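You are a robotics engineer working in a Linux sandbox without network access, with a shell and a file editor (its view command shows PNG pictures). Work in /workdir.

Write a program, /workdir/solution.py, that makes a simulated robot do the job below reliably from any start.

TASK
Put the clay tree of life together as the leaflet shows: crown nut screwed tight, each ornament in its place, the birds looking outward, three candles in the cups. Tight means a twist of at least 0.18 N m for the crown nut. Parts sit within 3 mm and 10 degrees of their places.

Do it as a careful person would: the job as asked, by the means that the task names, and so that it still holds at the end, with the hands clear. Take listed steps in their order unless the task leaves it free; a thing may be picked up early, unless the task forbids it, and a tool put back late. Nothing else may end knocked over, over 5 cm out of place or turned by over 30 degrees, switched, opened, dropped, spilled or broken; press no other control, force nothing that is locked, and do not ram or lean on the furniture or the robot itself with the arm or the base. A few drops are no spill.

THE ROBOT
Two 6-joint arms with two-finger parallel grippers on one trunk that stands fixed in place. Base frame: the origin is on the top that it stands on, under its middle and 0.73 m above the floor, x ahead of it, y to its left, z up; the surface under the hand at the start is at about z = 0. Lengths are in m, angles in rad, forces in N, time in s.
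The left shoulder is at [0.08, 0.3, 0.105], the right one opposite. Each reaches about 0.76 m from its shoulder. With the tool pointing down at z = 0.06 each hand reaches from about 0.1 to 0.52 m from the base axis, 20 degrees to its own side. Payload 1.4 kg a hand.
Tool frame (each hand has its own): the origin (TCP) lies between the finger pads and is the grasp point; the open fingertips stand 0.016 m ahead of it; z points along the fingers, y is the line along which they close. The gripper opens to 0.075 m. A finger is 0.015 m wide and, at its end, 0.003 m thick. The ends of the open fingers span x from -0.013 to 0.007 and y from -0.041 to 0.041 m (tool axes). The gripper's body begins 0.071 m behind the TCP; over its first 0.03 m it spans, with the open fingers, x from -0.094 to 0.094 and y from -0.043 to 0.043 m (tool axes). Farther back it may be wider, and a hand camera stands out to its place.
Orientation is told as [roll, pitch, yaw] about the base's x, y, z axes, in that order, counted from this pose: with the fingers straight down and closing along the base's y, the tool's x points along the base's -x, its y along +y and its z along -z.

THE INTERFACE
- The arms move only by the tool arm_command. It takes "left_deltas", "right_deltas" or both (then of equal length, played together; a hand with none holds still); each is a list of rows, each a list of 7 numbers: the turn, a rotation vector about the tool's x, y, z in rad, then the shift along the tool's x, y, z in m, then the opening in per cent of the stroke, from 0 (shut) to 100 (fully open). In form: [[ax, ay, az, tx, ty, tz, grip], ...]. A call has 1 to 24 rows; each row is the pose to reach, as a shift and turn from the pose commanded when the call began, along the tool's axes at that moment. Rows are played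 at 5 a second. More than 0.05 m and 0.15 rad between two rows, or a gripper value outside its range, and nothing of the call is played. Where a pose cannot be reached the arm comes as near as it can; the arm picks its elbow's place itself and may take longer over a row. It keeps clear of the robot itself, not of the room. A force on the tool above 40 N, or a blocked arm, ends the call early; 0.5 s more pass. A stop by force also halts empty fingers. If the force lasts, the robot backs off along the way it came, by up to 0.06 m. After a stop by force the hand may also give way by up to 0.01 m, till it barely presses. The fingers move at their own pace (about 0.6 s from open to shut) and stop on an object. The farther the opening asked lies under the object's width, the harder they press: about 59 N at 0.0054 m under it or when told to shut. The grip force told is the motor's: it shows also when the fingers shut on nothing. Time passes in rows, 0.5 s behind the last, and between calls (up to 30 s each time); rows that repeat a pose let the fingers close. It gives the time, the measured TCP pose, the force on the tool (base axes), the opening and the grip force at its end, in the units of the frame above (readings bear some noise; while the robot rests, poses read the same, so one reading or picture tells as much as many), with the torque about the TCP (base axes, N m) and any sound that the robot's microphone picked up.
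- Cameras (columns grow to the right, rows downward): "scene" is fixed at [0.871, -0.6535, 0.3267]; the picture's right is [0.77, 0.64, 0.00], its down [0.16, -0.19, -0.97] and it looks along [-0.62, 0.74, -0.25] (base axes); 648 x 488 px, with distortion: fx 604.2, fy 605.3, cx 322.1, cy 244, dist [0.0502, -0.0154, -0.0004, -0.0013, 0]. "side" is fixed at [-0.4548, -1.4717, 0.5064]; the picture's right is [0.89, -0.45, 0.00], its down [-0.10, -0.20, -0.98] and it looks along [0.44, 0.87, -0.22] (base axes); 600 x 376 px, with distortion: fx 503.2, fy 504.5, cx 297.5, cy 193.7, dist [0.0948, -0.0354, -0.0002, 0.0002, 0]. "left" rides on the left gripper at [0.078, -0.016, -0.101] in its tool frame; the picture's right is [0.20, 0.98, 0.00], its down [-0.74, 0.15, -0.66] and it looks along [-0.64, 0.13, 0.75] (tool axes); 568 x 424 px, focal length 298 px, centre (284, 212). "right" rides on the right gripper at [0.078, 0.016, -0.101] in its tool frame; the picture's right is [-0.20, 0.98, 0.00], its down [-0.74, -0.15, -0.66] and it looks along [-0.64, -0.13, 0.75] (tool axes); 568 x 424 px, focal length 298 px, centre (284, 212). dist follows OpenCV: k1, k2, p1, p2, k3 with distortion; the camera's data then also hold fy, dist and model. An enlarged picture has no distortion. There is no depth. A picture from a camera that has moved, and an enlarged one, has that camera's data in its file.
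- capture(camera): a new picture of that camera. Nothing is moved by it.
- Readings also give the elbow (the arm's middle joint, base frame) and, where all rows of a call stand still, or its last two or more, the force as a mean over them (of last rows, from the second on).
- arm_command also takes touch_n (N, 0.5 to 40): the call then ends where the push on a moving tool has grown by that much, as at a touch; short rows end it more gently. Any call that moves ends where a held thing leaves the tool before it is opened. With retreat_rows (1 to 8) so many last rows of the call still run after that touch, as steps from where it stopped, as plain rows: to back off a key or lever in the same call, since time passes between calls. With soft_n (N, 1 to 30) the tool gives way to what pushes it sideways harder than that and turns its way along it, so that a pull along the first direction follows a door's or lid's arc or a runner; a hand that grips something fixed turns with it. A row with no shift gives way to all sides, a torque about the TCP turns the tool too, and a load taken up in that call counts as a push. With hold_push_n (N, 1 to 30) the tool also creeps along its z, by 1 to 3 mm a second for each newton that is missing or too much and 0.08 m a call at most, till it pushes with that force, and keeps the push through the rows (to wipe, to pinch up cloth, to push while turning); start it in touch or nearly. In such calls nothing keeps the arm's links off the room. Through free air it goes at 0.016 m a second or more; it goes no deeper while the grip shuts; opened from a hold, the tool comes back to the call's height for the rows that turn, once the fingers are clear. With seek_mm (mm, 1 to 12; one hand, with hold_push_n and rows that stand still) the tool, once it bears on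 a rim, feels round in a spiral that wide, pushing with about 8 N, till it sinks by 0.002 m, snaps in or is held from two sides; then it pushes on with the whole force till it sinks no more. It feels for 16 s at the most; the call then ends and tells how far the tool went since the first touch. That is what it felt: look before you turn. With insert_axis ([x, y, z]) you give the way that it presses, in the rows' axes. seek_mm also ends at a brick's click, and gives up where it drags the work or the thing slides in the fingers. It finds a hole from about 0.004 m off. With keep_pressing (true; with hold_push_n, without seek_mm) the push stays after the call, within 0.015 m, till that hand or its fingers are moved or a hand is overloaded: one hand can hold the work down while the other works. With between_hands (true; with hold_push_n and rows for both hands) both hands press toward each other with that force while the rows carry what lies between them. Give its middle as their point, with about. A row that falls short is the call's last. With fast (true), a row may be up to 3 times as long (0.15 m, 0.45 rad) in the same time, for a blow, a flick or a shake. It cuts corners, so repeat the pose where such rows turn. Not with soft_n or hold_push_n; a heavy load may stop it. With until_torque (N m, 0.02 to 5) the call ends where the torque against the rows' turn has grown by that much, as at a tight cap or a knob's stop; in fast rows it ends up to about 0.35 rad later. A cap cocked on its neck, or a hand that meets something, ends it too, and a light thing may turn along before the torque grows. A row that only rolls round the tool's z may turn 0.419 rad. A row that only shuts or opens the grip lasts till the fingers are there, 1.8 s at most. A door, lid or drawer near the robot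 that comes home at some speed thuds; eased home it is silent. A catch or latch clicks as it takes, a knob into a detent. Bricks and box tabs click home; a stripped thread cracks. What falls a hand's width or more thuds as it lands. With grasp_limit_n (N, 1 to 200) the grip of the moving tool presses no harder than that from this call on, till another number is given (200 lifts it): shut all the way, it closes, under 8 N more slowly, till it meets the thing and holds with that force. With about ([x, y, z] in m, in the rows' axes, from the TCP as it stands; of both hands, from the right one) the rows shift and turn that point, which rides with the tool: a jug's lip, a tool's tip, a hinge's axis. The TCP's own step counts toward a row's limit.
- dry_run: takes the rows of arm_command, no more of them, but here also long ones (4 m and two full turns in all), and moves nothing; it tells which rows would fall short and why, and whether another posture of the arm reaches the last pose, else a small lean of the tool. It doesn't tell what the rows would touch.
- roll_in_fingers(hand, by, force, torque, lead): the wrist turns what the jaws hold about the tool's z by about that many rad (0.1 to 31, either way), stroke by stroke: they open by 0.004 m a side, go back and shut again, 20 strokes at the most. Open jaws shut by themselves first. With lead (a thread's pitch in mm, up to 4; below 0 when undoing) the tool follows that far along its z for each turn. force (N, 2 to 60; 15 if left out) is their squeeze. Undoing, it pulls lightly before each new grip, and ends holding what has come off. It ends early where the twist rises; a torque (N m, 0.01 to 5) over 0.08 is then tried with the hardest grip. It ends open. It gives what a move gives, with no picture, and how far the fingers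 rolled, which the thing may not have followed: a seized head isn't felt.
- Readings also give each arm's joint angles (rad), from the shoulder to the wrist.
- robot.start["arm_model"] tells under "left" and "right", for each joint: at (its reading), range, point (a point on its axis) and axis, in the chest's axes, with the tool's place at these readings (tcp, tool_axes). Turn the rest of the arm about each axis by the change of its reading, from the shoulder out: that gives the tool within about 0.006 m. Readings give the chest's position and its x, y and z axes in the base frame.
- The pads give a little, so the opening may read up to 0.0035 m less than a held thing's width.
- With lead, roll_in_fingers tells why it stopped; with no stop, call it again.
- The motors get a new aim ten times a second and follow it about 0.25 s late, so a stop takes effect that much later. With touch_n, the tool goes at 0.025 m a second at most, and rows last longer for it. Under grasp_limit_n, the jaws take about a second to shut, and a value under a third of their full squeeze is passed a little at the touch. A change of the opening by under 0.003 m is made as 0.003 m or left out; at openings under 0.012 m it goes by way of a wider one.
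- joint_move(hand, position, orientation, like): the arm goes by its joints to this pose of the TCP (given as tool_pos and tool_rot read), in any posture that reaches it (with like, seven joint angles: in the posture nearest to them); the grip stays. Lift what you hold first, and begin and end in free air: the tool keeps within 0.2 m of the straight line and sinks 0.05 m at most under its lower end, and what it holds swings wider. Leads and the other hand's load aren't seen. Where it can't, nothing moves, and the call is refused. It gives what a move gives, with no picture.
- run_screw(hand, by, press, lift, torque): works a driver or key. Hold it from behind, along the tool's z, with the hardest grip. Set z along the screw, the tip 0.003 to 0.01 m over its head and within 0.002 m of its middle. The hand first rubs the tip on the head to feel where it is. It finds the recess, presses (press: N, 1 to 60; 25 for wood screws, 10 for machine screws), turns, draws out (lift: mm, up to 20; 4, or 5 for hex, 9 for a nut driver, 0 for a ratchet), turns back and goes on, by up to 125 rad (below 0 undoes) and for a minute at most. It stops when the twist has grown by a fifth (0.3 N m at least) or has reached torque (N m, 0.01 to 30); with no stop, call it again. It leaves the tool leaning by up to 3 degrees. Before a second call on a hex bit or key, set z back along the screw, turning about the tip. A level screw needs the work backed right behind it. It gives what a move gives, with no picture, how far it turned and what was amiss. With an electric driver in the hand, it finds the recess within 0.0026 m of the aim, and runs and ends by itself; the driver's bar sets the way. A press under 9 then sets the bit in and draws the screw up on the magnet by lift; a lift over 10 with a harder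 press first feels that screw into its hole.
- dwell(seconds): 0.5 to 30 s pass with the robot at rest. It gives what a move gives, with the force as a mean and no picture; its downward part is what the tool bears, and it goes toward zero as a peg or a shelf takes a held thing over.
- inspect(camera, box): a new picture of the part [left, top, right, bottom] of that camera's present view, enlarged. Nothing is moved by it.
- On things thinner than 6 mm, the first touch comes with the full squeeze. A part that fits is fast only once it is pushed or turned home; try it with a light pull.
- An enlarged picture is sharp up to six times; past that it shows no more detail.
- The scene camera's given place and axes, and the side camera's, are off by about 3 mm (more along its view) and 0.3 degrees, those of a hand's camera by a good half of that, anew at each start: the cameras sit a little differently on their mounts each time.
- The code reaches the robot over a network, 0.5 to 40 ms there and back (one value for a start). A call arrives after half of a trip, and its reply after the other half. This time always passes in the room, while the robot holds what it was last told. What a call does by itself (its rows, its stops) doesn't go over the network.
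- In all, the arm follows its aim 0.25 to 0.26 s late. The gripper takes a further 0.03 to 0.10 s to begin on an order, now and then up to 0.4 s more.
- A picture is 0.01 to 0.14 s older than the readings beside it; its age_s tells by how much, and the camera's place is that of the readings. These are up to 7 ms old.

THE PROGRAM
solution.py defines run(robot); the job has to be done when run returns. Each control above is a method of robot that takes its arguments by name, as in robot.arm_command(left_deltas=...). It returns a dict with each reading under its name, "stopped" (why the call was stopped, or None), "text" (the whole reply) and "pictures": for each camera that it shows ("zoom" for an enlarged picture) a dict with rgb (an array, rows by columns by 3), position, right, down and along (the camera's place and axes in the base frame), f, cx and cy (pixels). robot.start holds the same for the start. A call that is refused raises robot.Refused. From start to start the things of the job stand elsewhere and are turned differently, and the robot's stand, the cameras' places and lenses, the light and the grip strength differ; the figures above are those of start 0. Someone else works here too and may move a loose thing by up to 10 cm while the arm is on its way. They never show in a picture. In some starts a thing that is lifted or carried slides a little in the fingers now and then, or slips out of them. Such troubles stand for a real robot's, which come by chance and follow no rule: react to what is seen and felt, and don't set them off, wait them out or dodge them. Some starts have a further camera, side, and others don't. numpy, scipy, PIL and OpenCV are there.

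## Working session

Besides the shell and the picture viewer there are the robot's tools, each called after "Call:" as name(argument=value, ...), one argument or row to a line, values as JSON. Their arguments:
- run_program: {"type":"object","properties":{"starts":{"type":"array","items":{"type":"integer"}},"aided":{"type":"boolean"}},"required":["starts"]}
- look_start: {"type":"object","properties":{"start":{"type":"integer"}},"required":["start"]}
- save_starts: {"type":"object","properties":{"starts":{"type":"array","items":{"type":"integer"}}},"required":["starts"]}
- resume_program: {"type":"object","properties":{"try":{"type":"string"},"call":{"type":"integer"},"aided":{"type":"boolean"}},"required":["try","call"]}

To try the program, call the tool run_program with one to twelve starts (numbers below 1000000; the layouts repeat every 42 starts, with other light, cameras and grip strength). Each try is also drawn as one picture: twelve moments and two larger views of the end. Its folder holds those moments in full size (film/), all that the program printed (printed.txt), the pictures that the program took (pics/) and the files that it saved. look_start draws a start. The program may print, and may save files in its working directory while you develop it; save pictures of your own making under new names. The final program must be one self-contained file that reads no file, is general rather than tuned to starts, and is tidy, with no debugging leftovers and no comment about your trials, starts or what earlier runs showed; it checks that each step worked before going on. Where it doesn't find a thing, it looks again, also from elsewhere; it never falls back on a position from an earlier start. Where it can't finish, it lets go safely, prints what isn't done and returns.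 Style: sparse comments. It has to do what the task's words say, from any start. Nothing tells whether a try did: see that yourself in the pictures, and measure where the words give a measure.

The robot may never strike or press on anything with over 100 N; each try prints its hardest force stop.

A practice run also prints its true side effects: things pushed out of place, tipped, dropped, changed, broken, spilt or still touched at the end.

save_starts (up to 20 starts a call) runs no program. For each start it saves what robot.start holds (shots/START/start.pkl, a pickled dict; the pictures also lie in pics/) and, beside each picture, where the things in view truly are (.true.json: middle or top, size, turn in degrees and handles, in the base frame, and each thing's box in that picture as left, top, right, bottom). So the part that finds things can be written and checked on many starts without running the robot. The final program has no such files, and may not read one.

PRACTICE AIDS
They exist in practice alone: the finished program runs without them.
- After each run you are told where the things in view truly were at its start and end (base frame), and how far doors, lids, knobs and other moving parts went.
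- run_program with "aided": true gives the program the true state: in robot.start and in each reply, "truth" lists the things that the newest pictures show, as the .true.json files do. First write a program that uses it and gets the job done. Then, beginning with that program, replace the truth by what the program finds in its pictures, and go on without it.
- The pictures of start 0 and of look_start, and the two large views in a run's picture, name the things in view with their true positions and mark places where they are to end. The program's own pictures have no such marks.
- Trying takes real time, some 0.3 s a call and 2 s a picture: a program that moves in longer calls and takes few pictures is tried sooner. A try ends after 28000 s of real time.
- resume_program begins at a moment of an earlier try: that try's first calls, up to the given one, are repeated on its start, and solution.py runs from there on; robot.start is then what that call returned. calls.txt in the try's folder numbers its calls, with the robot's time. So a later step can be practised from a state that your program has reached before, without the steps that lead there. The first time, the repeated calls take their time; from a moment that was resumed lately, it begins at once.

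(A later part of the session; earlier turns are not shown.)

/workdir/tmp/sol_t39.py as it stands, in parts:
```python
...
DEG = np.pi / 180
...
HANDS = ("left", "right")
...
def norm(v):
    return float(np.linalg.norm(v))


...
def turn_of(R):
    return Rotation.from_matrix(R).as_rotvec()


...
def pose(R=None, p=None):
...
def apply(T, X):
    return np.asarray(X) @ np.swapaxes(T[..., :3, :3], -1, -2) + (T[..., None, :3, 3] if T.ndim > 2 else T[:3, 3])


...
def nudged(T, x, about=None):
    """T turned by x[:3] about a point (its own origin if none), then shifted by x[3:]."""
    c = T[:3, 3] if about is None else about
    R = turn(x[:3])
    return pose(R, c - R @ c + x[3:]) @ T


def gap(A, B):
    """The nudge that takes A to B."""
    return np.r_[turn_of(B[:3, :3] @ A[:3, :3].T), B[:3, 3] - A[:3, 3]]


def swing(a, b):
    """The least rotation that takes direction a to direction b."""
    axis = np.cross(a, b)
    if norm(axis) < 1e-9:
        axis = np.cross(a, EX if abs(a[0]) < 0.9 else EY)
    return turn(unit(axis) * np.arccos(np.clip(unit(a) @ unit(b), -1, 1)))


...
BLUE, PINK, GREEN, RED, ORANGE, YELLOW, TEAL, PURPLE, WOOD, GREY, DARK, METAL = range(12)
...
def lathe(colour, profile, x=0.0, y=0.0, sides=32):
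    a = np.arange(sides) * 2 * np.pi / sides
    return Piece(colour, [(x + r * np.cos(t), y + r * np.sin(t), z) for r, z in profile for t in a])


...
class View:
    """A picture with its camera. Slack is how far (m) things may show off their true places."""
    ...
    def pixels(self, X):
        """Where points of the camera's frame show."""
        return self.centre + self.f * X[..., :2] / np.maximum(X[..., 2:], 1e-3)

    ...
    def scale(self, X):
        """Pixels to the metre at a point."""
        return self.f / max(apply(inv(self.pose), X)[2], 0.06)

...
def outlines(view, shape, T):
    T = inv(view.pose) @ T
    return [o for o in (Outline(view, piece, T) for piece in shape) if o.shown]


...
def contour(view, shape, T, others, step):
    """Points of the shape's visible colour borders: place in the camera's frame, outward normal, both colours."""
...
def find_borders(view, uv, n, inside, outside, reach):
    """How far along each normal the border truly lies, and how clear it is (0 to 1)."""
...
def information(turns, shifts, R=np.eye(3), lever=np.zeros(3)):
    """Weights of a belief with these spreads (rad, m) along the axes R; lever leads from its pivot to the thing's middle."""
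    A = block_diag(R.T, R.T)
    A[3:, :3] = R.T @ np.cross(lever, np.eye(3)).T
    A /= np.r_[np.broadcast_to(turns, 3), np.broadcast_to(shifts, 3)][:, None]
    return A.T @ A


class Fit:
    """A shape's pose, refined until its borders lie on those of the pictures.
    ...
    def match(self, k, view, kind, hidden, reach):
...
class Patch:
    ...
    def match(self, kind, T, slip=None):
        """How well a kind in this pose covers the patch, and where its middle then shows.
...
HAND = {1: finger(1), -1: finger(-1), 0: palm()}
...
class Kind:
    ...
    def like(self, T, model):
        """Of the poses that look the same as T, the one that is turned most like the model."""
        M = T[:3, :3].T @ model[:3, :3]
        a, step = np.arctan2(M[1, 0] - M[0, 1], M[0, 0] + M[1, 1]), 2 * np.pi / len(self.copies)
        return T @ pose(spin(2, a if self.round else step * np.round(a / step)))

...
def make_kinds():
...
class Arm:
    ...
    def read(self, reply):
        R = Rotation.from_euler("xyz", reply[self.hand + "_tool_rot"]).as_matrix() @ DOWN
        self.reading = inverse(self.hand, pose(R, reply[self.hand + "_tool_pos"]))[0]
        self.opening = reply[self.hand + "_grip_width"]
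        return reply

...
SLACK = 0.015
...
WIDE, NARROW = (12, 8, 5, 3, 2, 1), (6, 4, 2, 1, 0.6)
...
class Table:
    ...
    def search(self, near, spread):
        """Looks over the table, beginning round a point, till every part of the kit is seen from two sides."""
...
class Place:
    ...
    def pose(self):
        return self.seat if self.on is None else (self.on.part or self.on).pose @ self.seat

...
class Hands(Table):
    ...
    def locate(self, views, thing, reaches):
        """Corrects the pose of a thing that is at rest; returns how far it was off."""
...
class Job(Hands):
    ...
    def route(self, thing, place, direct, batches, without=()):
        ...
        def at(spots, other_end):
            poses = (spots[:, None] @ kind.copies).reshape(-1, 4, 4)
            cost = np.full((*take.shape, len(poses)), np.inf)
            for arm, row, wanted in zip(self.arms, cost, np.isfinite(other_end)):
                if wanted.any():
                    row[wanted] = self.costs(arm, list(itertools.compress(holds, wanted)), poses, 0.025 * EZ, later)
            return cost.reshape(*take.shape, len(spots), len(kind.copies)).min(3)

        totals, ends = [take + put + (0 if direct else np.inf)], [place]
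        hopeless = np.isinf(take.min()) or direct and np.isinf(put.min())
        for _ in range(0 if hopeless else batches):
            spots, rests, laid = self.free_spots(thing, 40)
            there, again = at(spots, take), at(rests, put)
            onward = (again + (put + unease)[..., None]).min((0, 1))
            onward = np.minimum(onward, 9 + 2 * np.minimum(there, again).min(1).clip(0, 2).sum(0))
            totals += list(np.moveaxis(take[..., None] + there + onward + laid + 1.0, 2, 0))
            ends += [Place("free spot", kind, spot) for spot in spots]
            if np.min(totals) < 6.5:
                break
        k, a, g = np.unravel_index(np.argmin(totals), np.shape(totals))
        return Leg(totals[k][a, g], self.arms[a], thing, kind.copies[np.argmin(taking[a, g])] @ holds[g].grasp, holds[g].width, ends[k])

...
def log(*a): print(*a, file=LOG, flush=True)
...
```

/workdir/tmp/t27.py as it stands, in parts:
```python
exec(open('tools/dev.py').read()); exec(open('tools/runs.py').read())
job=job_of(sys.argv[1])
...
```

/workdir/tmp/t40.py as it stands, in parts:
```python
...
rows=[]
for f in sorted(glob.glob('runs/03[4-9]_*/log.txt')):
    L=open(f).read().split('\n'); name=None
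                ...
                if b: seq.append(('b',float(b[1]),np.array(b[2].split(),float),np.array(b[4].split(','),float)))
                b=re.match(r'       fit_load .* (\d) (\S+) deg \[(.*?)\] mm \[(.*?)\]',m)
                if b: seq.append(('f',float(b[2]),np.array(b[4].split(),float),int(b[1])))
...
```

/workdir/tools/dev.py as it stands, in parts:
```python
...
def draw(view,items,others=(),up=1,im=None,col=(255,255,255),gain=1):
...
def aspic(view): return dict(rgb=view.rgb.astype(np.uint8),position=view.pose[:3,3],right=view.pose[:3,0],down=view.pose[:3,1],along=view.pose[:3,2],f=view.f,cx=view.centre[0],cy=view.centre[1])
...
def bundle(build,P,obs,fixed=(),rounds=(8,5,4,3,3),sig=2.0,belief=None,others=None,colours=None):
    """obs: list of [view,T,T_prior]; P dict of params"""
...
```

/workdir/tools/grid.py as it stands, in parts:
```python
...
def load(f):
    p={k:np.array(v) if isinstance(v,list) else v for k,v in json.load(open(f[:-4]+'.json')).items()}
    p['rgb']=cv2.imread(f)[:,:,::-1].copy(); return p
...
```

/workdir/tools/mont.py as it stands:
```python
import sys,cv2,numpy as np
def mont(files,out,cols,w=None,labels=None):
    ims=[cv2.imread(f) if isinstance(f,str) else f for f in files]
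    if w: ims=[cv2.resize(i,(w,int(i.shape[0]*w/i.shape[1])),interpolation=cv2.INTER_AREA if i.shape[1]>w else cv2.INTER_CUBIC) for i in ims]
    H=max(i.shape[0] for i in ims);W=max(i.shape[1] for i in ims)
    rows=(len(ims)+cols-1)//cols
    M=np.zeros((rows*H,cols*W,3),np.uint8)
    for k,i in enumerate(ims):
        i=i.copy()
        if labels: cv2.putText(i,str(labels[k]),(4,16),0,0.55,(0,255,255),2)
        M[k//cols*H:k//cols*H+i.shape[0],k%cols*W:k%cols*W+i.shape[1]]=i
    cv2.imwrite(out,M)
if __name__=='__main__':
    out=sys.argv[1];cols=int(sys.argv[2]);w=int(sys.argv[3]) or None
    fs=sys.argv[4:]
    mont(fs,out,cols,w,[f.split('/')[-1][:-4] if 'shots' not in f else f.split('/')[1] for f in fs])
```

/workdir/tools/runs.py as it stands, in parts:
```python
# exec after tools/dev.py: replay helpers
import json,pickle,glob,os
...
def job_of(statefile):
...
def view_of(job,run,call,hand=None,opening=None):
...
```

```bash
cd /workdir && cat tools/pics.py; cat > tmp/t41.py <<'E'
# collects in-hand pictures: for each straight take, own-camera views in the tool frame with the nominal hold
exec(open('tools/dev.py').read()); exec(open('tools/runs.py').read())
import re
_k=make_kinds(); make_kinds=lambda: _k
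out=[]
for run in sorted(glob.glob('runs/03[679]_*')):
    L=open(run+'/log.txt').read().split('\n')
    for i,l in enumerate(L):
        m=re.match(r'  carry (.*?) \[(.*?)\] tilt (\d+) (\w+) cost \S+ w (\S+) in part (\d+).*-> (.*?) \[.*call (\d+)',l)
        if not m or m[1] not in sys.argv[2].split(',') or m[7]=='free spot': continue
        seg=[]
        for x in L[i+1:]:
            if re.match(r'[A-Z]',x) or 'TROUBLE' in x: break
            seg.append(x)
        loc=[int(re.search(r'c(\d+)$',x)[1]) for x in seg if x.startswith('       locate')]
        fl=[(int(re.search(r'c(\d+)$',x)[1]),int(re.search(r' (\d) \d\.\d+ deg',x)[1])) for x in seg if x.startswith('       fit_load')]
        pin=[float(x.split()[3]) for x in seg if x.startswith('    pinch')]
        if not fl or not pin: continue
        sf=glob.glob(run+'/state_%04d_fill*.pkl'%int(m[8]))
        if not sf: continue
        job=job_of(sf[0]); hand=HANDS.index(m[4]); arm=job.arms[hand]; c=np.array(m[2].split(),float)/1e3
        thing=min(job.things,key=lambda t:norm(t.centre-c))
        try:
            views=[]
            for k,cc in enumerate(dict.fromkeys(loc)):
                v=view_of(job,run,cc,hand,float(m[5])/1e3+SLACK)
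                if views: views[-1].slack=0.0015
                views=views[-1:]+[v]; job.locate(views,thing,NARROW if k else WIDE)
        except Trouble as e: print(run,e); continue
        held=inv(arm.tool)@thing.pose; held[1,3]=0
        held=nudged(held,np.r_[turn_of(swing(held[:3,2],held[:3,2]*[1,0,1])),0,0,0],np.zeros(3)) if thing.kind.round else held
        held[1,3]-=apply(held,thing.kind.centre)[1]
        own=[]
        for cc,n in dict.fromkeys(fl):
            cc=cc-(n-1)
            try: v=view_of(job,run,cc,hand,pin[0]/1e3)
            except ValueError: continue
            v.pose=inv(arm.tool)@v.pose; own.append((cc,aspic(v)))
        out.append(dict(run=run[5:],kind=m[1],place=m[7],hand=hand,tilt=int(m[6]),held=held,opening=pin[0]/1e3,views=own[:5],screen=None,lens=arm.lens))
    print(run,len(out),flush=True)
pickle.dump(out,open(sys.argv[1],'wb'))
E
time python tmp/t41.py tmp/inhand_pom.pkl pomegranate | tail -5
```

```text
"""pics.py run a b [cols width]: montage of the pictures taken in calls a..b"""
import sys,glob,cv2,os
sys.path.insert(0,'/workdir/tools')
from mont import mont
def pics_of(d):
    fs=sorted(glob.glob(d+'/pics/*.png'),key=lambda f:int(os.path.basename(f).split('_')[0]))
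    fs=[f for f in fs if int(os.path.basename(f).split('_')[0])>0]
    cs=[int(l.split()[0]) for l in open(d+'/calls.txt') if l.split()[0].isdigit() and l.split()[-1] in('capture','inspect')]
    return cs,fs
if __name__=='__main__':
    d=sorted(glob.glob(f'/workdir/runs/{int(sys.argv[1]):03d}_*'))[0] if sys.argv[1].isdigit() else sys.argv[1]
    cs,fs=pics_of(d); print(len(cs),len(fs)); cs=cs[len(cs)-len(fs):] if len(cs)>len(fs) else cs
    sel=[(c,f) for c,f in zip(cs,fs) if int(sys.argv[2])<=c<=int(sys.argv[3])]
    a=[int(v) for v in sys.argv[4:]]+[4,400]
    mont([cv2.imread(f) for c,f in sel],'/workdir/tmp/m1.png',*(a[:2] if len(a)>2 else a),[f'{c} {os.path.basename(f)}' for c,f in sel])
runs/039_start50 49
runs/039_start56 51
runs/039_start80 54
runs/039_start91 57
runs/039_start94 59
real	0m17.332s
user	0m15.869s
sys	0m0.929s
```

```bash
cd /workdir && cat > tmp/t42.py <<'E'
exec(open('tools/dev.py').read())
K=make_kinds()
def views_of(c):
    vs=[]
    for cc,p in c['views']:
        v=View(p); v.hands=[o for side,shape in HAND.items() for o in outlines(v,shape,pose(None,[0,side*c['opening']/2,0]))]; vs.append(v)
    return vs
def loose(kind,T):
    b=information([0.05,0.12,0.05],[0.003,0.002,0.003],np.eye(3),apply(T,kind.centre))
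    return b
def dofit(v,kind,T,b,reaches):
    if kind.round:
        b=b.copy(); b[:3,:3]=inv(inv(b[:3,:3])+0.05*np.outer(T[:3,2],T[:3,2]))
    return Fit([v],kind,T,b,[],reaches)
if __name__=='__main__' and len(sys.argv)>1:
  D=pickle.load(open(sys.argv[1],'rb')); ims=[];names=[]
  for i,c in enumerate(D):
    kind=K[c['kind']]; T=c['held']; s=''
    for j,v in enumerate(views_of(c)[:4]):
        f=dofit(v,kind,T,loose(kind,T),WIDE[1:]); d=(f.pose[:3,3]-T[:3,3])*1e3
        s+=' | %.2f %5.1f %5.1f %5.1f'%(f.score,*d)
        if j==0: ims.append(draw(v,[(kind.shape,f.pose)])); names.append('%d %.2f'%(i,f.score))
    print('%2d'%i,c['run'][4:].ljust(8),c['hand'],'%3d'%c['tilt'],s)
  mont(ims[:30],'tmp/m1.png',6,290,names[:30]); mont(ims[30:],'tmp/m2.png',6,290,names[30:])
E
python tmp/t42.py tmp/inhand_pom.pkl
```

```text
 0 start158 1  50  | 0.34  -3.3  -0.4  -1.3 | 0.61  -4.3  -1.7  -0.6 | 0.43  -0.3  -1.2  -4.5 | 0.42  -2.7  -1.5  -2.1
 1 start158 1  60  | 0.35   0.5  -0.8  -5.1 | 0.58   0.0   0.6  -5.1 | 0.53  -0.9   0.2  -3.7 | 0.43  -0.6   0.1  -4.3
 2 start47  1   0  | 0.64  -1.9  -0.2  -2.6 | 0.70  -2.1  -0.5  -2.2 | 0.67  -1.7  -0.4  -2.7 | 0.59  -1.8  -0.3  -2.9
 3 start47  1  50  | 0.40   0.6  -0.0   0.5 | 0.56   1.2   0.4  -0.3 | 0.52   1.5   0.4  -0.6 | 0.55   1.4   0.3  -0.6
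 4 start48  0   0  | 0.80   2.0  -1.0  -0.2 | 0.84   1.4  -0.7   0.1 | 0.82   1.9  -1.1  -0.1 | 0.79   2.3  -1.1  -0.9
 5 start48  1  10  | 0.78   0.7  -0.6  -0.8 | 0.77   0.7  -0.5  -0.5 | 0.78   1.0  -0.4  -1.1 | 0.79   0.9  -0.4  -1.0
 6 start53  0  40  | 0.38  -1.9  -0.5  -1.7 | 0.45   0.1  -1.7  -3.7 | 0.44  -2.2  -1.1  -1.6 | 0.52  -0.3  -1.4  -2.9
 7 start53  0  50  | 0.25   4.8   1.1  -5.1
 8 start53  1  50  | 0.40   0.3   0.4  -2.6 | 0.55  -1.9   0.3  -0.4 | 0.43   1.3   0.8  -3.4 | 0.36   2.2   0.5  -4.6
 9 start59  1  50  | 0.40   1.5  -0.6  -3.3 | 0.64   1.7  -1.7  -3.2 | 0.54   0.3  -1.3  -1.9 | 0.54   1.4  -0.8  -3.0
10 start59  0  50  | 0.39   1.5  -0.5  -2.9 | 0.60   4.4  -1.1  -5.5 | 0.58   5.0  -1.2  -6.2 | 0.56   5.0  -1.4  -6.1
11 start61  1  50  | 0.35  -3.6  -0.2  -0.7 | 0.59  -2.0  -0.1  -2.1 | 0.50  -3.3  -0.2  -0.8 | 0.46  -2.6  -0.0  -1.5
12 start61  1  40  | 0.40   4.2   1.0  -5.8 | 0.49   2.1   1.3  -4.3 | 0.49   3.6   1.8  -5.9 | 0.59   4.5   1.9  -6.6
13 start62  0  40  | 0.41   2.4   0.2  -2.1 | 0.56   3.6   0.0  -2.6 | 0.50   4.2  -0.7  -3.2 | 0.49   4.8  -0.9  -3.9
14 start62  1  40  | 0.41   2.0  -0.1  -3.7 | 0.65   3.0   0.2  -4.2 | 0.61   1.8  -0.2  -3.2 | 0.60   2.2  -0.3  -3.6
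15 start72  0  40  | 0.44   2.0   0.1  -0.8 | 0.61   4.4  -1.2  -2.2 | 0.64   1.3  -0.6   0.0 | 0.69   2.7  -0.8  -1.3
16 start72  1  40  | 0.41   9.3   0.9  -6.4 | 0.62   7.9   0.0  -4.6 | 0.53   5.7  -0.5  -3.2 | 0.52   8.4  -0.4  -5.4
17 start83  0   0  | 0.71   0.5  -0.8   1.0 | 0.80   0.4  -0.3   0.9 | 0.79   1.0  -0.6   0.4 | 0.79   1.1  -0.5  -0.1
18 start83  0  10  | 0.66  -0.4   0.4  -1.3 | 0.77  -0.9   0.7  -0.9 | 0.71  -0.6   0.6  -1.1 | 0.76  -0.4   0.6  -1.8
19 start108 0   0  | 0.76  -0.1  -0.9  -1.3 | 0.81  -0.6  -0.6  -1.4 | 0.80   0.6  -1.0  -2.1 | 0.77   0.6  -0.9  -2.5
20 start108 0  10  | 0.63  -0.3  -0.0  -1.1
21 start64  0  30  | 0.46  -1.9  -0.5  -2.9 | 0.63  -3.1  -0.8  -2.3 | 0.68  -2.3  -0.9  -2.8 | 0.64  -2.9  -0.8  -2.6
22 start64  0  10  | 0.67   2.6   0.5  -2.0 | 0.90   2.3   0.6  -2.0 | 0.89   2.4   0.4  -2.2 | 0.80   2.4   0.4  -2.3
23 start65  1  10  | 0.63  -1.4   3.2  -2.7 | 0.56  -2.2   3.3  -2.2 | 0.54  -2.0   3.5  -2.5 | 0.49  -1.5   3.5  -3.1
24 start69  1  10  | 0.54   0.4   0.4  -1.6 | 0.76   0.9   0.4  -1.7 | 0.67   1.1   0.6  -2.0 | 0.63   1.2   0.7  -2.1
25 start69  1  10  | 0.76   0.1  -1.0  -1.4 | 0.68   0.5  -1.0  -1.8 | 0.74   0.7  -0.9  -2.2 | 0.71   0.7  -0.9  -2.2
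26 start70  0  40  | 0.49   6.5   0.5  -6.6 | 0.55   5.0  -0.4  -4.8 | 0.43   7.9   0.2  -8.0 | 0.55   6.5  -0.7  -6.4
27 start70  0  30  | 0.86  -0.2  -0.0  -0.8 | 0.84  -0.9   0.2   0.1 | 0.85  -0.7   0.1  -0.4 | 0.04   7.5   0.1   3.6
28 start78  0  40  | 0.39   5.9   0.8  -7.0 | 0.57   6.6  -0.9  -7.7 | 0.61   6.1  -0.9  -7.3 | 0.52   6.1  -1.3  -7.4
29 start78  0  30  | 0.90   0.1   0.6  -0.4 | 0.90  -0.5   0.7  -0.2 | 0.93  -0.0   0.5  -0.8 | 0.93  -0.2   0.6  -0.6
30 start78  1  40  | 0.84  -2.0   0.2  -1.6 | 0.89  -0.9   0.5  -3.8 | 0.88  -0.9   0.4  -3.9 | 0.88  -1.0   0.5  -3.8
31 start79  1  10  | 0.58   1.9   0.7   0.4 | 0.83   2.2   0.8   0.2 | 0.78   2.6   0.8  -0.3 | 0.73   2.5   0.8  -0.1
32 start79  1  60  | 0.39  -1.1   0.2  -1.5
33 start79  1  60  | 0.46   0.6  -0.4  -1.9 | 0.61   0.5  -0.2  -1.7 | 0.50  -1.2  -0.4   0.6 | 0.46  -1.1  -0.2   0.3
34 start81  0  30  | 0.51  -0.3   0.6  -0.2 | 0.61  -0.8   0.1   0.2 | 0.60  -0.7   0.7  -0.3 | 0.54  -0.7   0.7  -0.5
35 start81  0  10  | 0.55   0.0   0.5  -1.0
36 start86  0  40  | 0.48   3.5  -0.7  -3.8 | 0.63   3.1  -0.5  -3.3 | 0.55   2.6  -0.4  -2.9 | 0.52   1.5  -0.2  -2.3
37 start86  0  10  | 0.56  -0.2   0.2  -1.4 | 0.82  -0.3   0.3  -1.1 | 0.79  -0.2   0.2  -1.2 | 0.75  -0.2   0.2  -1.5
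38 start105 1   0  | 0.71   1.0   0.7   2.1 | 0.62   1.5   0.2   1.1 | 0.62   1.9   0.5   0.9 | 0.59   1.8   0.2   0.5
39 start105 1   0  | 0.70  -0.2   0.6  -2.2 | 0.77  -0.5   0.6  -2.0 | 0.81  -0.4   0.6  -2.2 | 0.78  -0.5   0.6  -2.2
40 start107 1  10  | 0.68   0.7   0.3  -0.8 | 0.83   0.7   0.9  -1.4 | 0.76   1.2   0.9  -2.2 | 0.75   1.0   1.0  -1.9
41 start107 1  40  | 0.81   2.8  -1.0   1.5 | 0.90   1.9  -1.2   2.5 | 0.93   2.2  -1.1   2.1 | 0.93   2.3  -1.1   2.1
42 start107 1  50  | 0.43  -1.1  -1.1   1.5 | 0.54  -2.1  -0.5   2.4 | 0.45   0.1  -0.1   0.3 | 0.51   0.2   0.1   0.3
43 start109 1  10  | 0.49  -0.5   0.7  -1.4 | 0.71  -0.9  -0.0  -1.5 | 0.67  -0.5   0.3  -2.1 | 0.65  -0.4   0.3  -2.2
44 start109 0  50  | 0.38  -3.0   0.3   1.8 | 0.57  -3.3   0.1   2.6
45 start42  0  40  | 0.36   1.0  -0.1  -0.2 | 0.62   4.4  -2.0  -4.1 | 0.56   3.6  -2.0  -3.8 | 0.49   5.9  -2.7  -5.9
46 start42  0  20  | 0.84   2.7   0.4   1.9 | 0.83   2.1   0.6   2.6 | 0.74   2.3   0.5   2.3 | 0.72   2.3   0.5   2.2
47 start50  0  30  | 0.42  -1.2   0.1  -2.2 | 0.56  -2.8  -0.4  -1.5 | 0.56  -2.6   0.1  -1.7 | 0.48  -2.5   0.0  -1.7
48 start50  0  10  | 0.66  -0.8  -1.1  -1.7
49 start56  0  40  | 0.48   6.9  -0.6  -2.7 | 0.58   6.4  -1.0  -1.9 | 0.51   5.0  -0.7  -0.6 | 0.41   7.4  -1.8  -3.2
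50 start56  0  10  | 0.60   1.6   0.5  -0.3 | 0.88   1.1   0.5  -0.4 | 0.86   1.3   0.5  -0.6 | 0.83   1.3   0.5  -0.5
51 start80  0  40  | 0.43   2.6   0.2  -3.8 | 0.55   3.5  -0.9  -4.7 | 0.44   1.6   0.1  -4.0 | 0.46   4.0  -1.2  -5.7
52 start80  1  30  | 0.38   7.3  -2.5  -4.3 | 0.46   4.6   0.7  -2.7 | 0.44   4.6  -1.0  -3.8 | 0.36   5.5  -2.3  -2.8
53 start80  1  50  | 0.79   0.6   1.0  -2.2 | 0.76  -0.2   0.8  -1.5 | 0.76  -0.1   0.9  -1.5 | 0.75  -0.0   1.0  -1.6
54 start91  0  40  | 0.41   3.3  -1.2  -1.9
55 start91  0  60  | 0.42   1.9  -0.5  -4.2 | 0.49   0.6   0.1  -2.3 | 0.47   0.6  -0.1  -2.4 | 0.40   0.5   0.1  -2.1
56 start91  0  60  | 0.35   0.2   0.0  -2.3 | 0.55  -0.3   0.2  -1.5 | 0.52  -0.4   0.1  -1.4 | 0.44  -0.5   0.2  -1.4
57 start94  1  10  | 0.51   2.2  -1.7  -1.6 | 0.68   2.1  -2.1  -1.5 | 0.63   2.3  -1.7  -1.2 | 0.63   2.4  -1.9  -1.2
58 start94  0  10  | 0.62   0.8  -0.2  -1.0 | 0.86   0.4  -0.1  -1.5 | 0.80   0.6  -0.0  -1.5 | 0.72   0.8  -0.1  -1.8
```

View /workdir/tmp/m2.png

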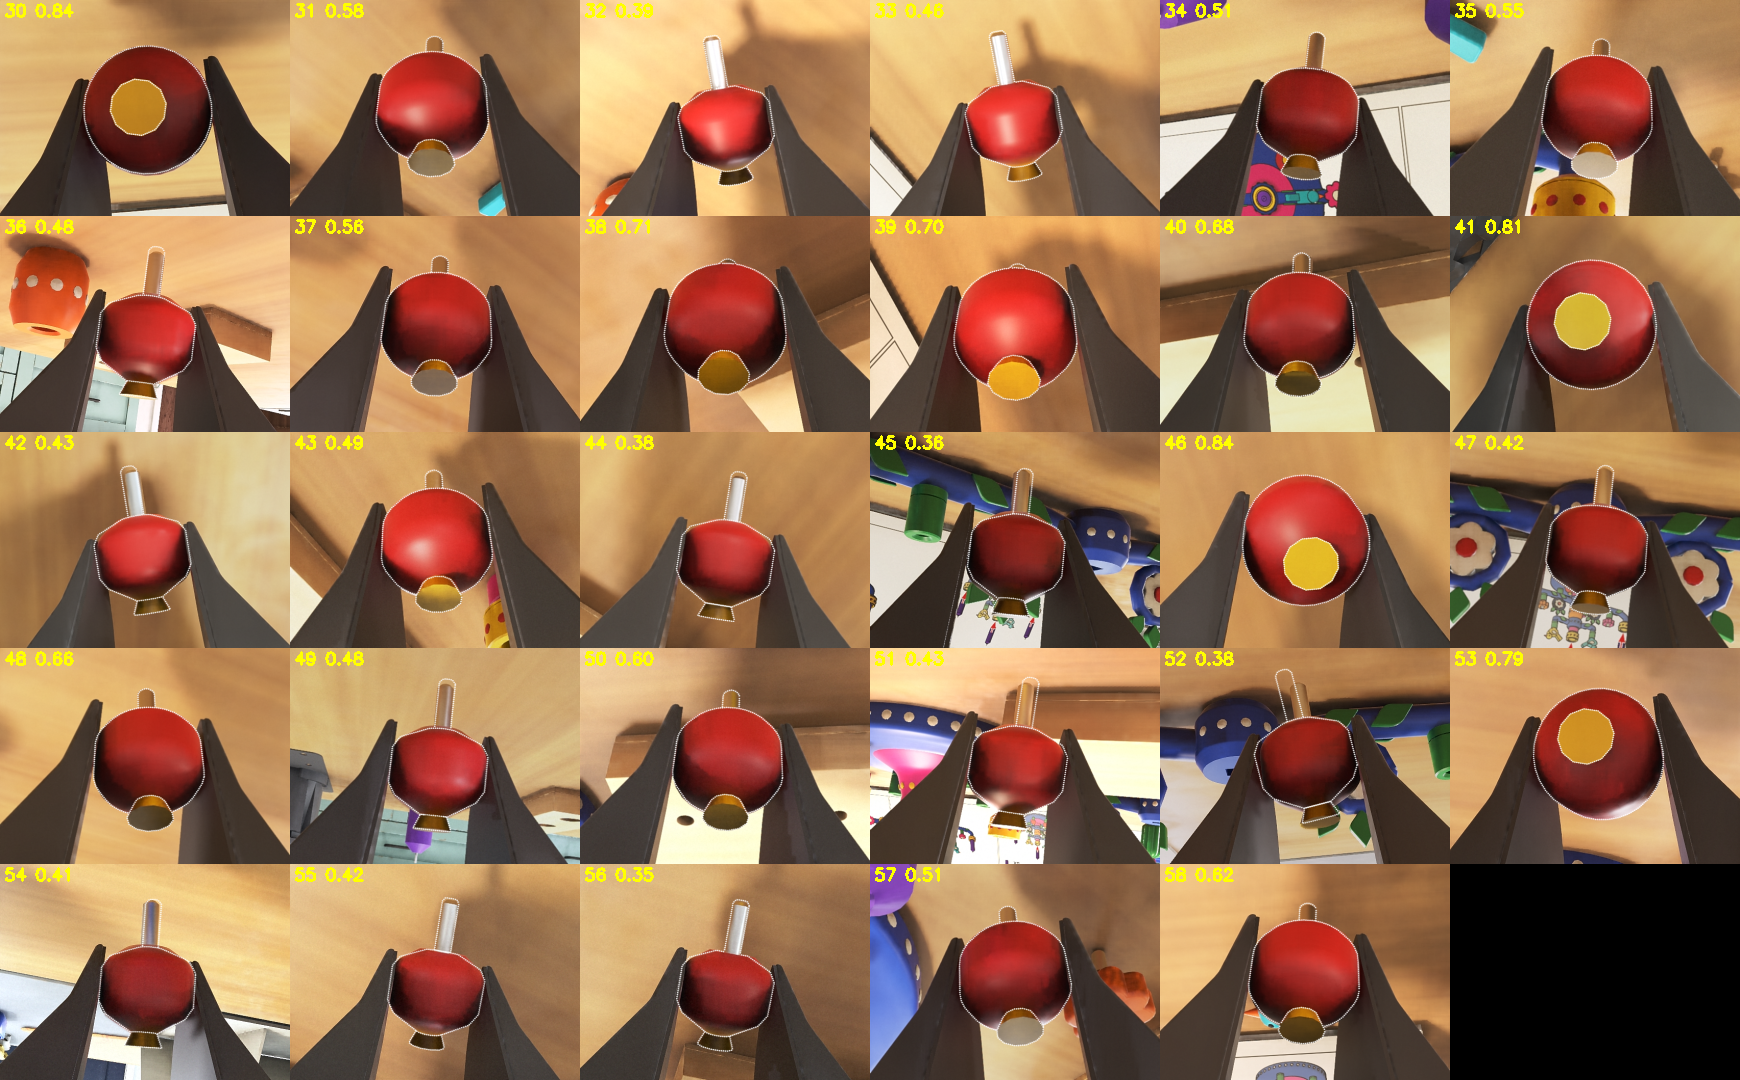

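```bash
cd /workdir && cat > tmp/t43.py <<'E'
import sys; a=sys.argv[1:]; sys.argv=sys.argv[:1]
exec(open('tmp/t42.py').read())
D=pickle.load(open(a[0],'rb')); ims=[]
for i in map(int,a[1:]):
    c=D[i]; kind=K[c['kind']]; v=views_of(c)[0]
    f=dofit(v,kind,c['held'],50*loose(kind,c['held']),WIDE[1:]); print(i,f.score)
    ims.append(draw(v,[(kind.shape,f.pose)],gain=1.5)[:, 120:-120])
mont(ims,'tmp/m1.png',3,560,a[1:])
E
python tmp/t43.py tmp/inhand_pom.pkl 33 36 42 44 54 55
```

```text
33 0.4395442361061995
36 0.21079431387276043
42 0.38171273074520456
44 0.3615068022334111
54 0.14069368376674593
55 0.3514526644610575
```

View /workdir/tmp/m1.png

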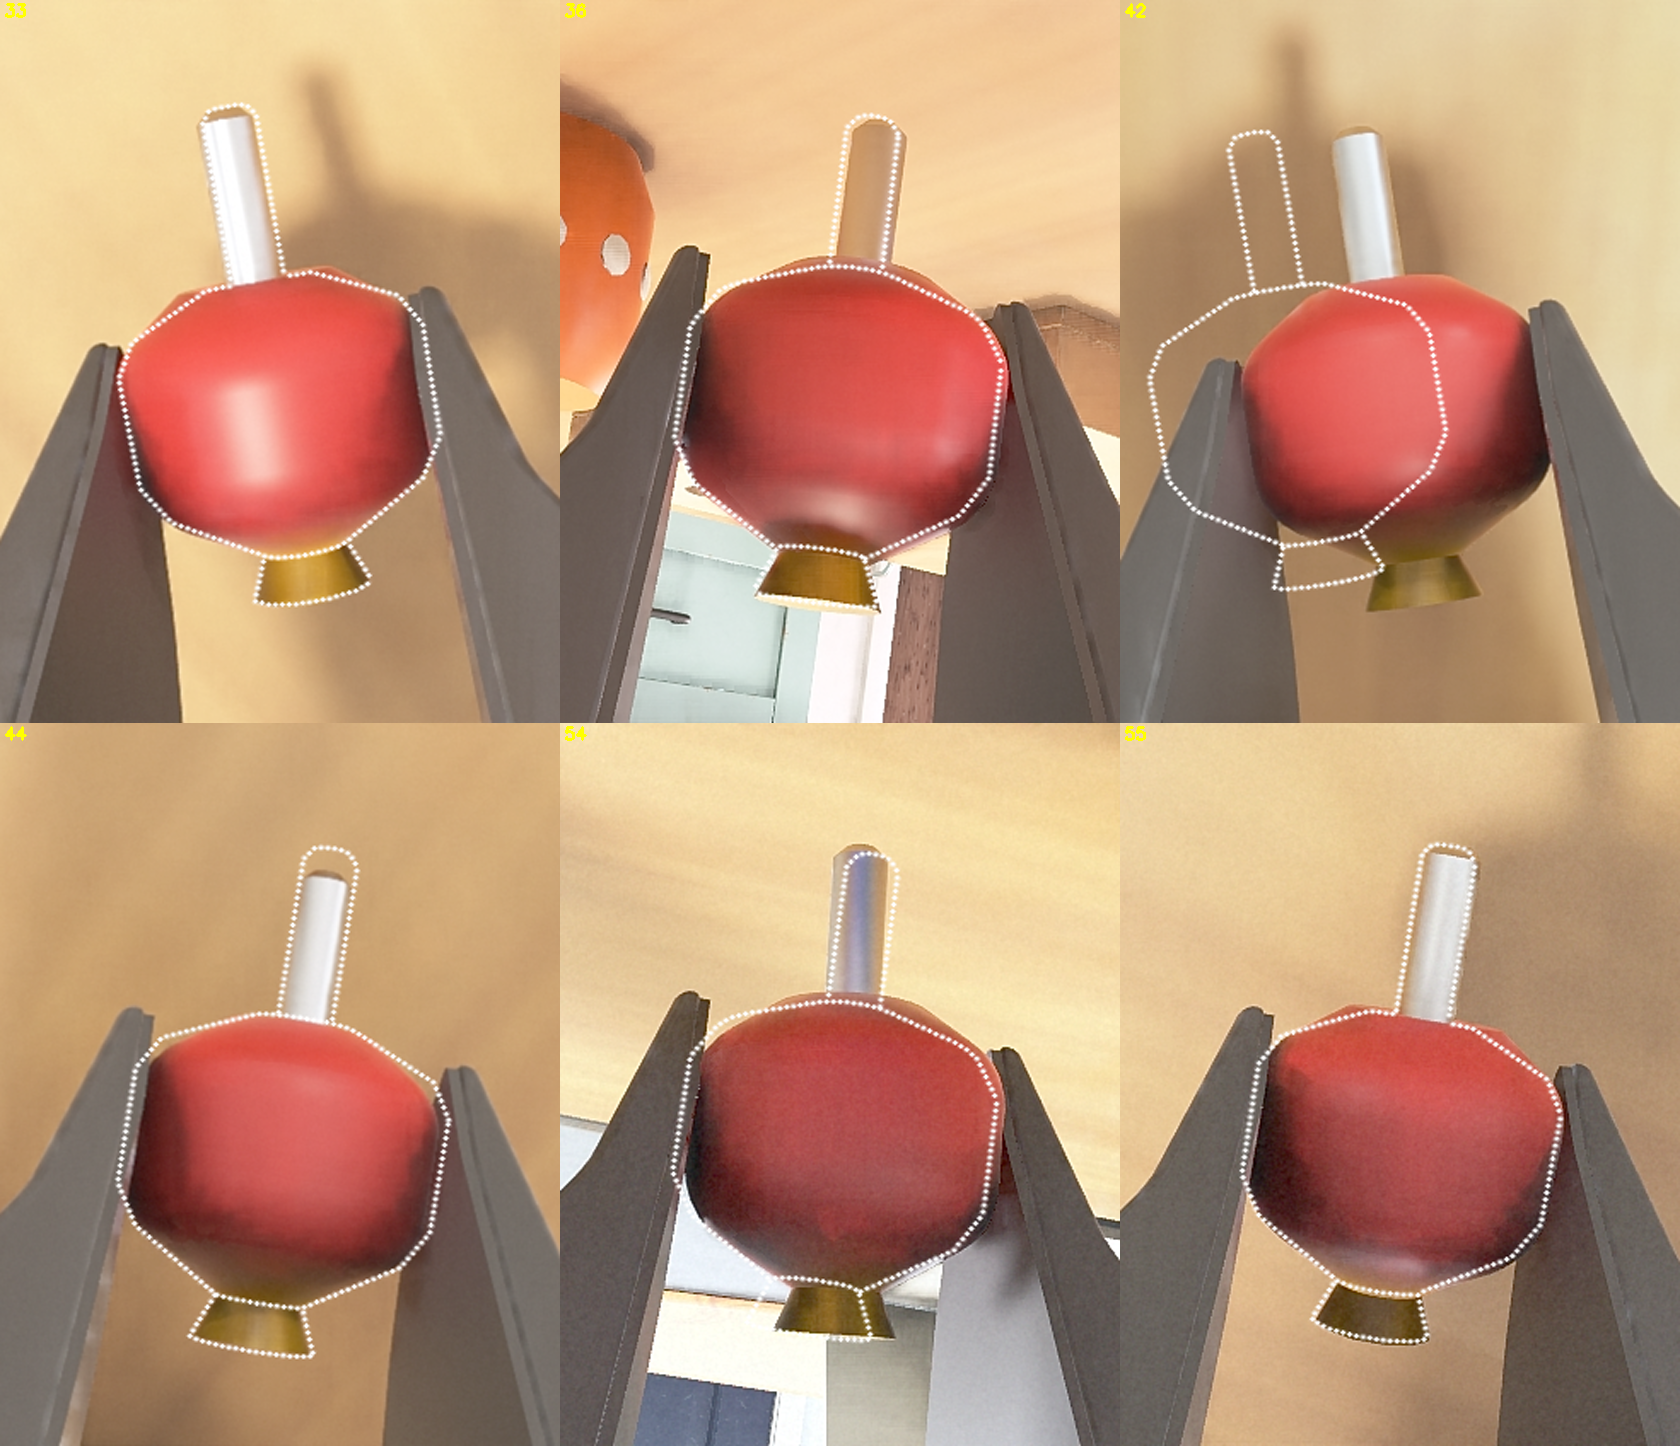

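```bash
cd /workdir && cat > tmp/t44.py <<'E'
import sys; a=sys.argv[1:]; sys.argv=sys.argv[:1]
exec(open('tmp/t42.py').read())
D=pickle.load(open('tmp/inhand_pom.pkl','rb')); kind=K['pomegranate']
def build(P,_=None):
    g=lambda *ks:[(P['r'+k],P['z'+k]) for k in ks]
    return [lathe(METAL,[(P['rt'],0),(P['rp'],P['zc']),(P['rp'],15.5)],sides=16),lathe(RED,g('0','1','2','3','4','5','6','7')),lathe(YELLOW,g('8','9'),sides=12)]
P=dict(rt=1.7,rp=2.4,zc=0.9,r0=7,z0=15.3,r1=10,z1=16.8,r2=12.5,z2=19,r3=14,z3=21.8,r4=14,z4=31.4,r5=12,z5=35,r6=8,z6=37.8,r7=4,z7=40,r8=3.9,z8=40,r9=5.6,z9=44.05)
obs=[];others=[]
for i,c in enumerate(D):
    if i in (42,52,7): continue
    for v in views_of(c)[:1]+views_of(c)[2:3]*(c['tilt']>=30):
        kind.shape=build(P); f=dofit(v,kind,c['held'],10*loose(kind,c['held']),WIDE[1:])
        if f.score>0.3: obs.append([v,f.pose,c['held']]); others.append(v.hands)
print(len(obs))
P=bundle(build,P,obs,fixed=('r3','r4','z8','r8','rt','zc'),rounds=(10,8,6,5,4,4),sig=1.0,belief=information([0.02,0.03,0.02],0.0025),others=others)
kind.shape=build(P)
print([round(dofit(o[0],kind,o[2],loose(kind,o[2]),WIDE[1:]).score,2) for o in obs])
sel=[o for o in obs if abs((inv(o[0].pose)@o[1])[2,2])<0.35 and o[0].f>1200][:6]
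mont([draw(o[0],[(kind.shape,o[1])],gain=1.5)[:,120:-120] for o in sel],'tmp/m1.png',3,560,['']*6)
E
time python tmp/t44.py
```

```text
65
mad px 0.43 rp=2.51(0.02) r0=6.20(0.18) z0=14.79(0.07) r1=10.97(0.25) z1=17.69(0.18) r2=13.04(0.05) z2=19.60(0.07) z3=21.60(0.07) z4=31.79(0.08) r5=12.62(0.06) z5=34.49(0.08) r6=9.81(0.33) z6=36.72(0.23) r7=4.51(0.57) z7=39.53(0.28) r9=5.67(0.01) z9=44.11(0.03)
[0.48, 0.69, 0.44, 0.61, 0.82, 0.77, 0.39, 0.54, 0.46, 0.5, 0.48, 0.59, 0.35, 0.54, 0.43, 0.53, 0.66, 0.41, 0.7, 0.72, 0.66, 0.78, 0.67, 0.67, 0.63, 0.52, 0.78, 0.86, 0.85, 0.91, 0.93, 0.84, 0.88, 0.57, 0.44, 0.56, 0.52, 0.64, 0.56, 0.53, 0.62, 0.56, 0.74, 0.72, 0.69, 0.79, 0.91, 0.53, 0.49, 0.59, 0.84, 0.44, 0.6, 0.65, 0.61, 0.62, 0.43, 0.55, 0.78, 0.76, 0.44, 0.5, 0.46, 0.52, 0.6]Traceback (most recent call last):
  File "/workdir/tmp/t44.py", line 19, in <module>
    mont([draw(o[0],[(kind.shape,o[1])],gain=1.5)[:,120:-120] for o in sel],'tmp/m1.png',3,560,['']*6)
    ~~~~^^^^^^^^^^^^^^^^^^^^^^^^^^^^^^^^^^^^^^^^^^^^^^^^^^^^^^^^^^^^^^^^^^^^^^^^^^^^^^^^^^^^^^^^^^^^^^
  File "/workdir/tools/mont.py", line 5, in mont
    H=max(i.shape[0] for i in ims);W=max(i.shape[1] for i in ims)
ValueError: max() iterable argument is empty

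real	0m8.755s
user	0m8.483s
sys	0m0.404s
```

View /workdir/tmp/m1.png

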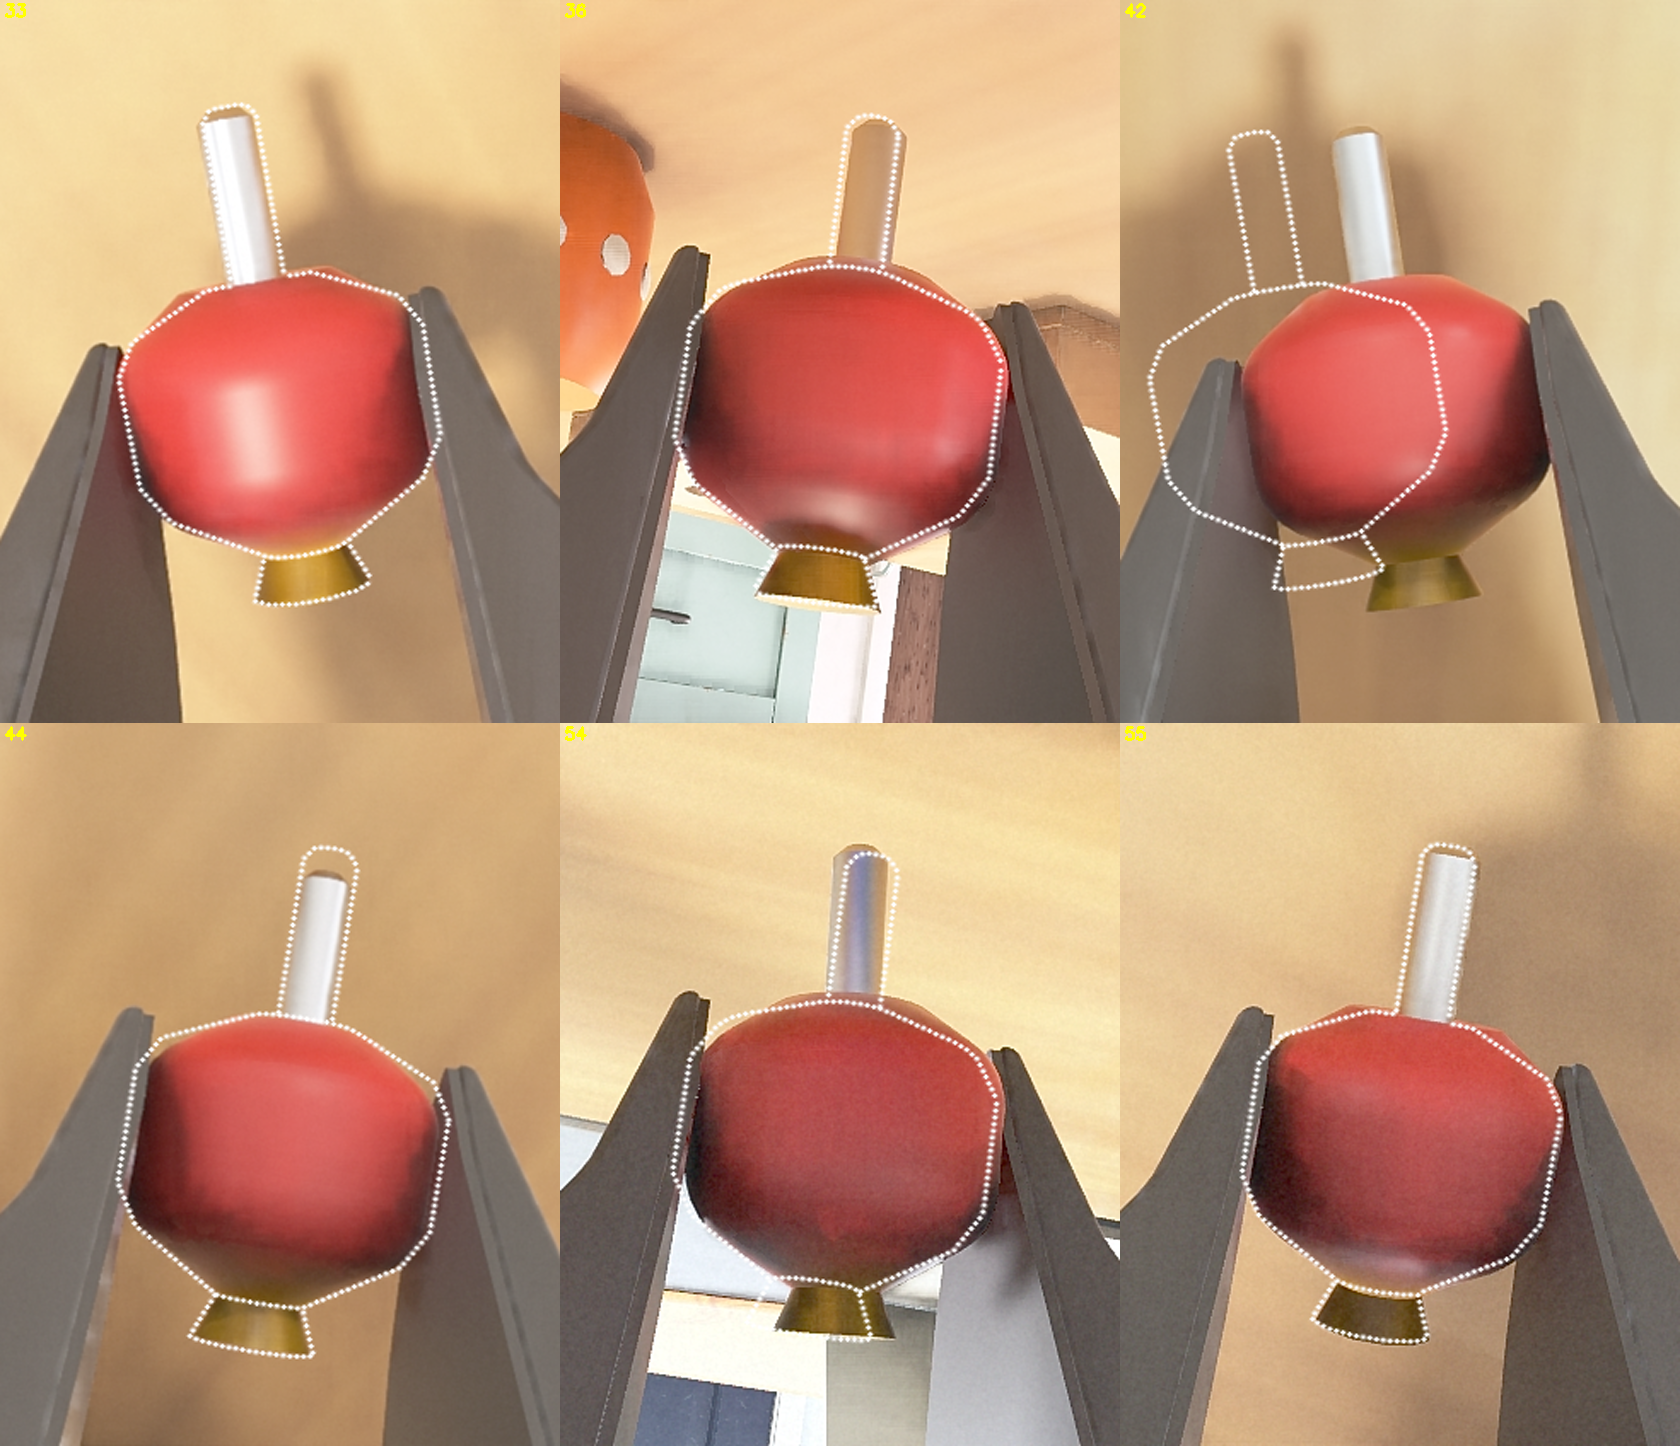

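```bash
cd /workdir && cat > tmp/t45.py <<'E'
import sys; a=sys.argv[1:]; sys.argv=sys.argv[:1]
exec(open('tmp/t42.py').read())
D=pickle.load(open(a[0],'rb')); ims=[]
K['pomegranate'].shape=[lathe(METAL,[(1.7,0),(2.5,0.9),(2.5,15)],sides=16),lathe(RED,[(6.2,14.85),(12.7,19),(14,21.6),(14,31.8),(12.4,34.8),(4,40)]),lathe(YELLOW,[(3.9,40),(5.67,44.1)],sides=12)]
for i in map(int,a[2:]):
    c=D[i]; kind=K[c['kind']]; v=views_of(c)[int(a[1])]
    f=dofit(v,kind,c['held'],loose(kind,c['held']),WIDE[1:]); print(i,round(f.score,2),(f.pose-c['held'])[:3,3]*1e3,gap(c['held'],kind.like(f.pose,c['held']))[:3]/DEG,f.slips*1e3,round(v.scale(f.pose[:3,3])/1e3,1))
    im=(255*(v.rgb[:,:,::-1]/255)**(1/1.5)).astype(np.uint8).copy(); im=cv2.resize(im,None,fx=2,fy=2)
    X,n,ins,out=contour(v,kind.shape,f.pose,v.hands,5); uv=v.pixels(X); at,cl=find_borders(v,uv,n,ins,out,max(2.5,1e-3*v.scale(f.pose[:3,3])))
    for p,q,k in zip(uv,uv+at[:,None]*n,cl):
        cv2.circle(im,tuple(int(x) for x in p*2),2,(255,255,255),-1)
        if k>0.25: cv2.circle(im,tuple(int(x) for x in q*2),3,(0,255,0) if k>0.6 else (255,100,0),-1)
    ims.append(im[80:-100,260:-260])
mont(ims,'tmp/m1.png',3,600,a[2:])
E
python tmp/t45.py tmp/inhand_pom.pkl 0 16 28 36 49 52 26
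```

```text
16 0.45 [ 5.55 -0.03 -3.66] [-0.34 -4.72  0.31] [[ 0.   -0.    0.03]] 6.5
28 0.35 [ 2.98  1.23 -4.26] [-0.12 -0.54  0.11] [[0. 0. 0.]] 6.5
36 0.5 [ 0.38  0.12 -1.08] [-0.1  -1.06  0.08] [[0.   0.   0.11]] 6.4
49 0.55 [ 4.03 -0.22 -0.52] [ 1.17 -2.09 -1.01] [[ 0.   -0.   -0.02]] 6.5
52 0.33 [ 3.61 -1.82 -1.34] [ 3.97 10.67 -2.23] [[-0.    0.   -0.13]] 6.5
26 0.46 [ 4.02  1.23 -4.04] [-0.45  3.47  0.42] [[0.   0.   0.04]] 6.5
```

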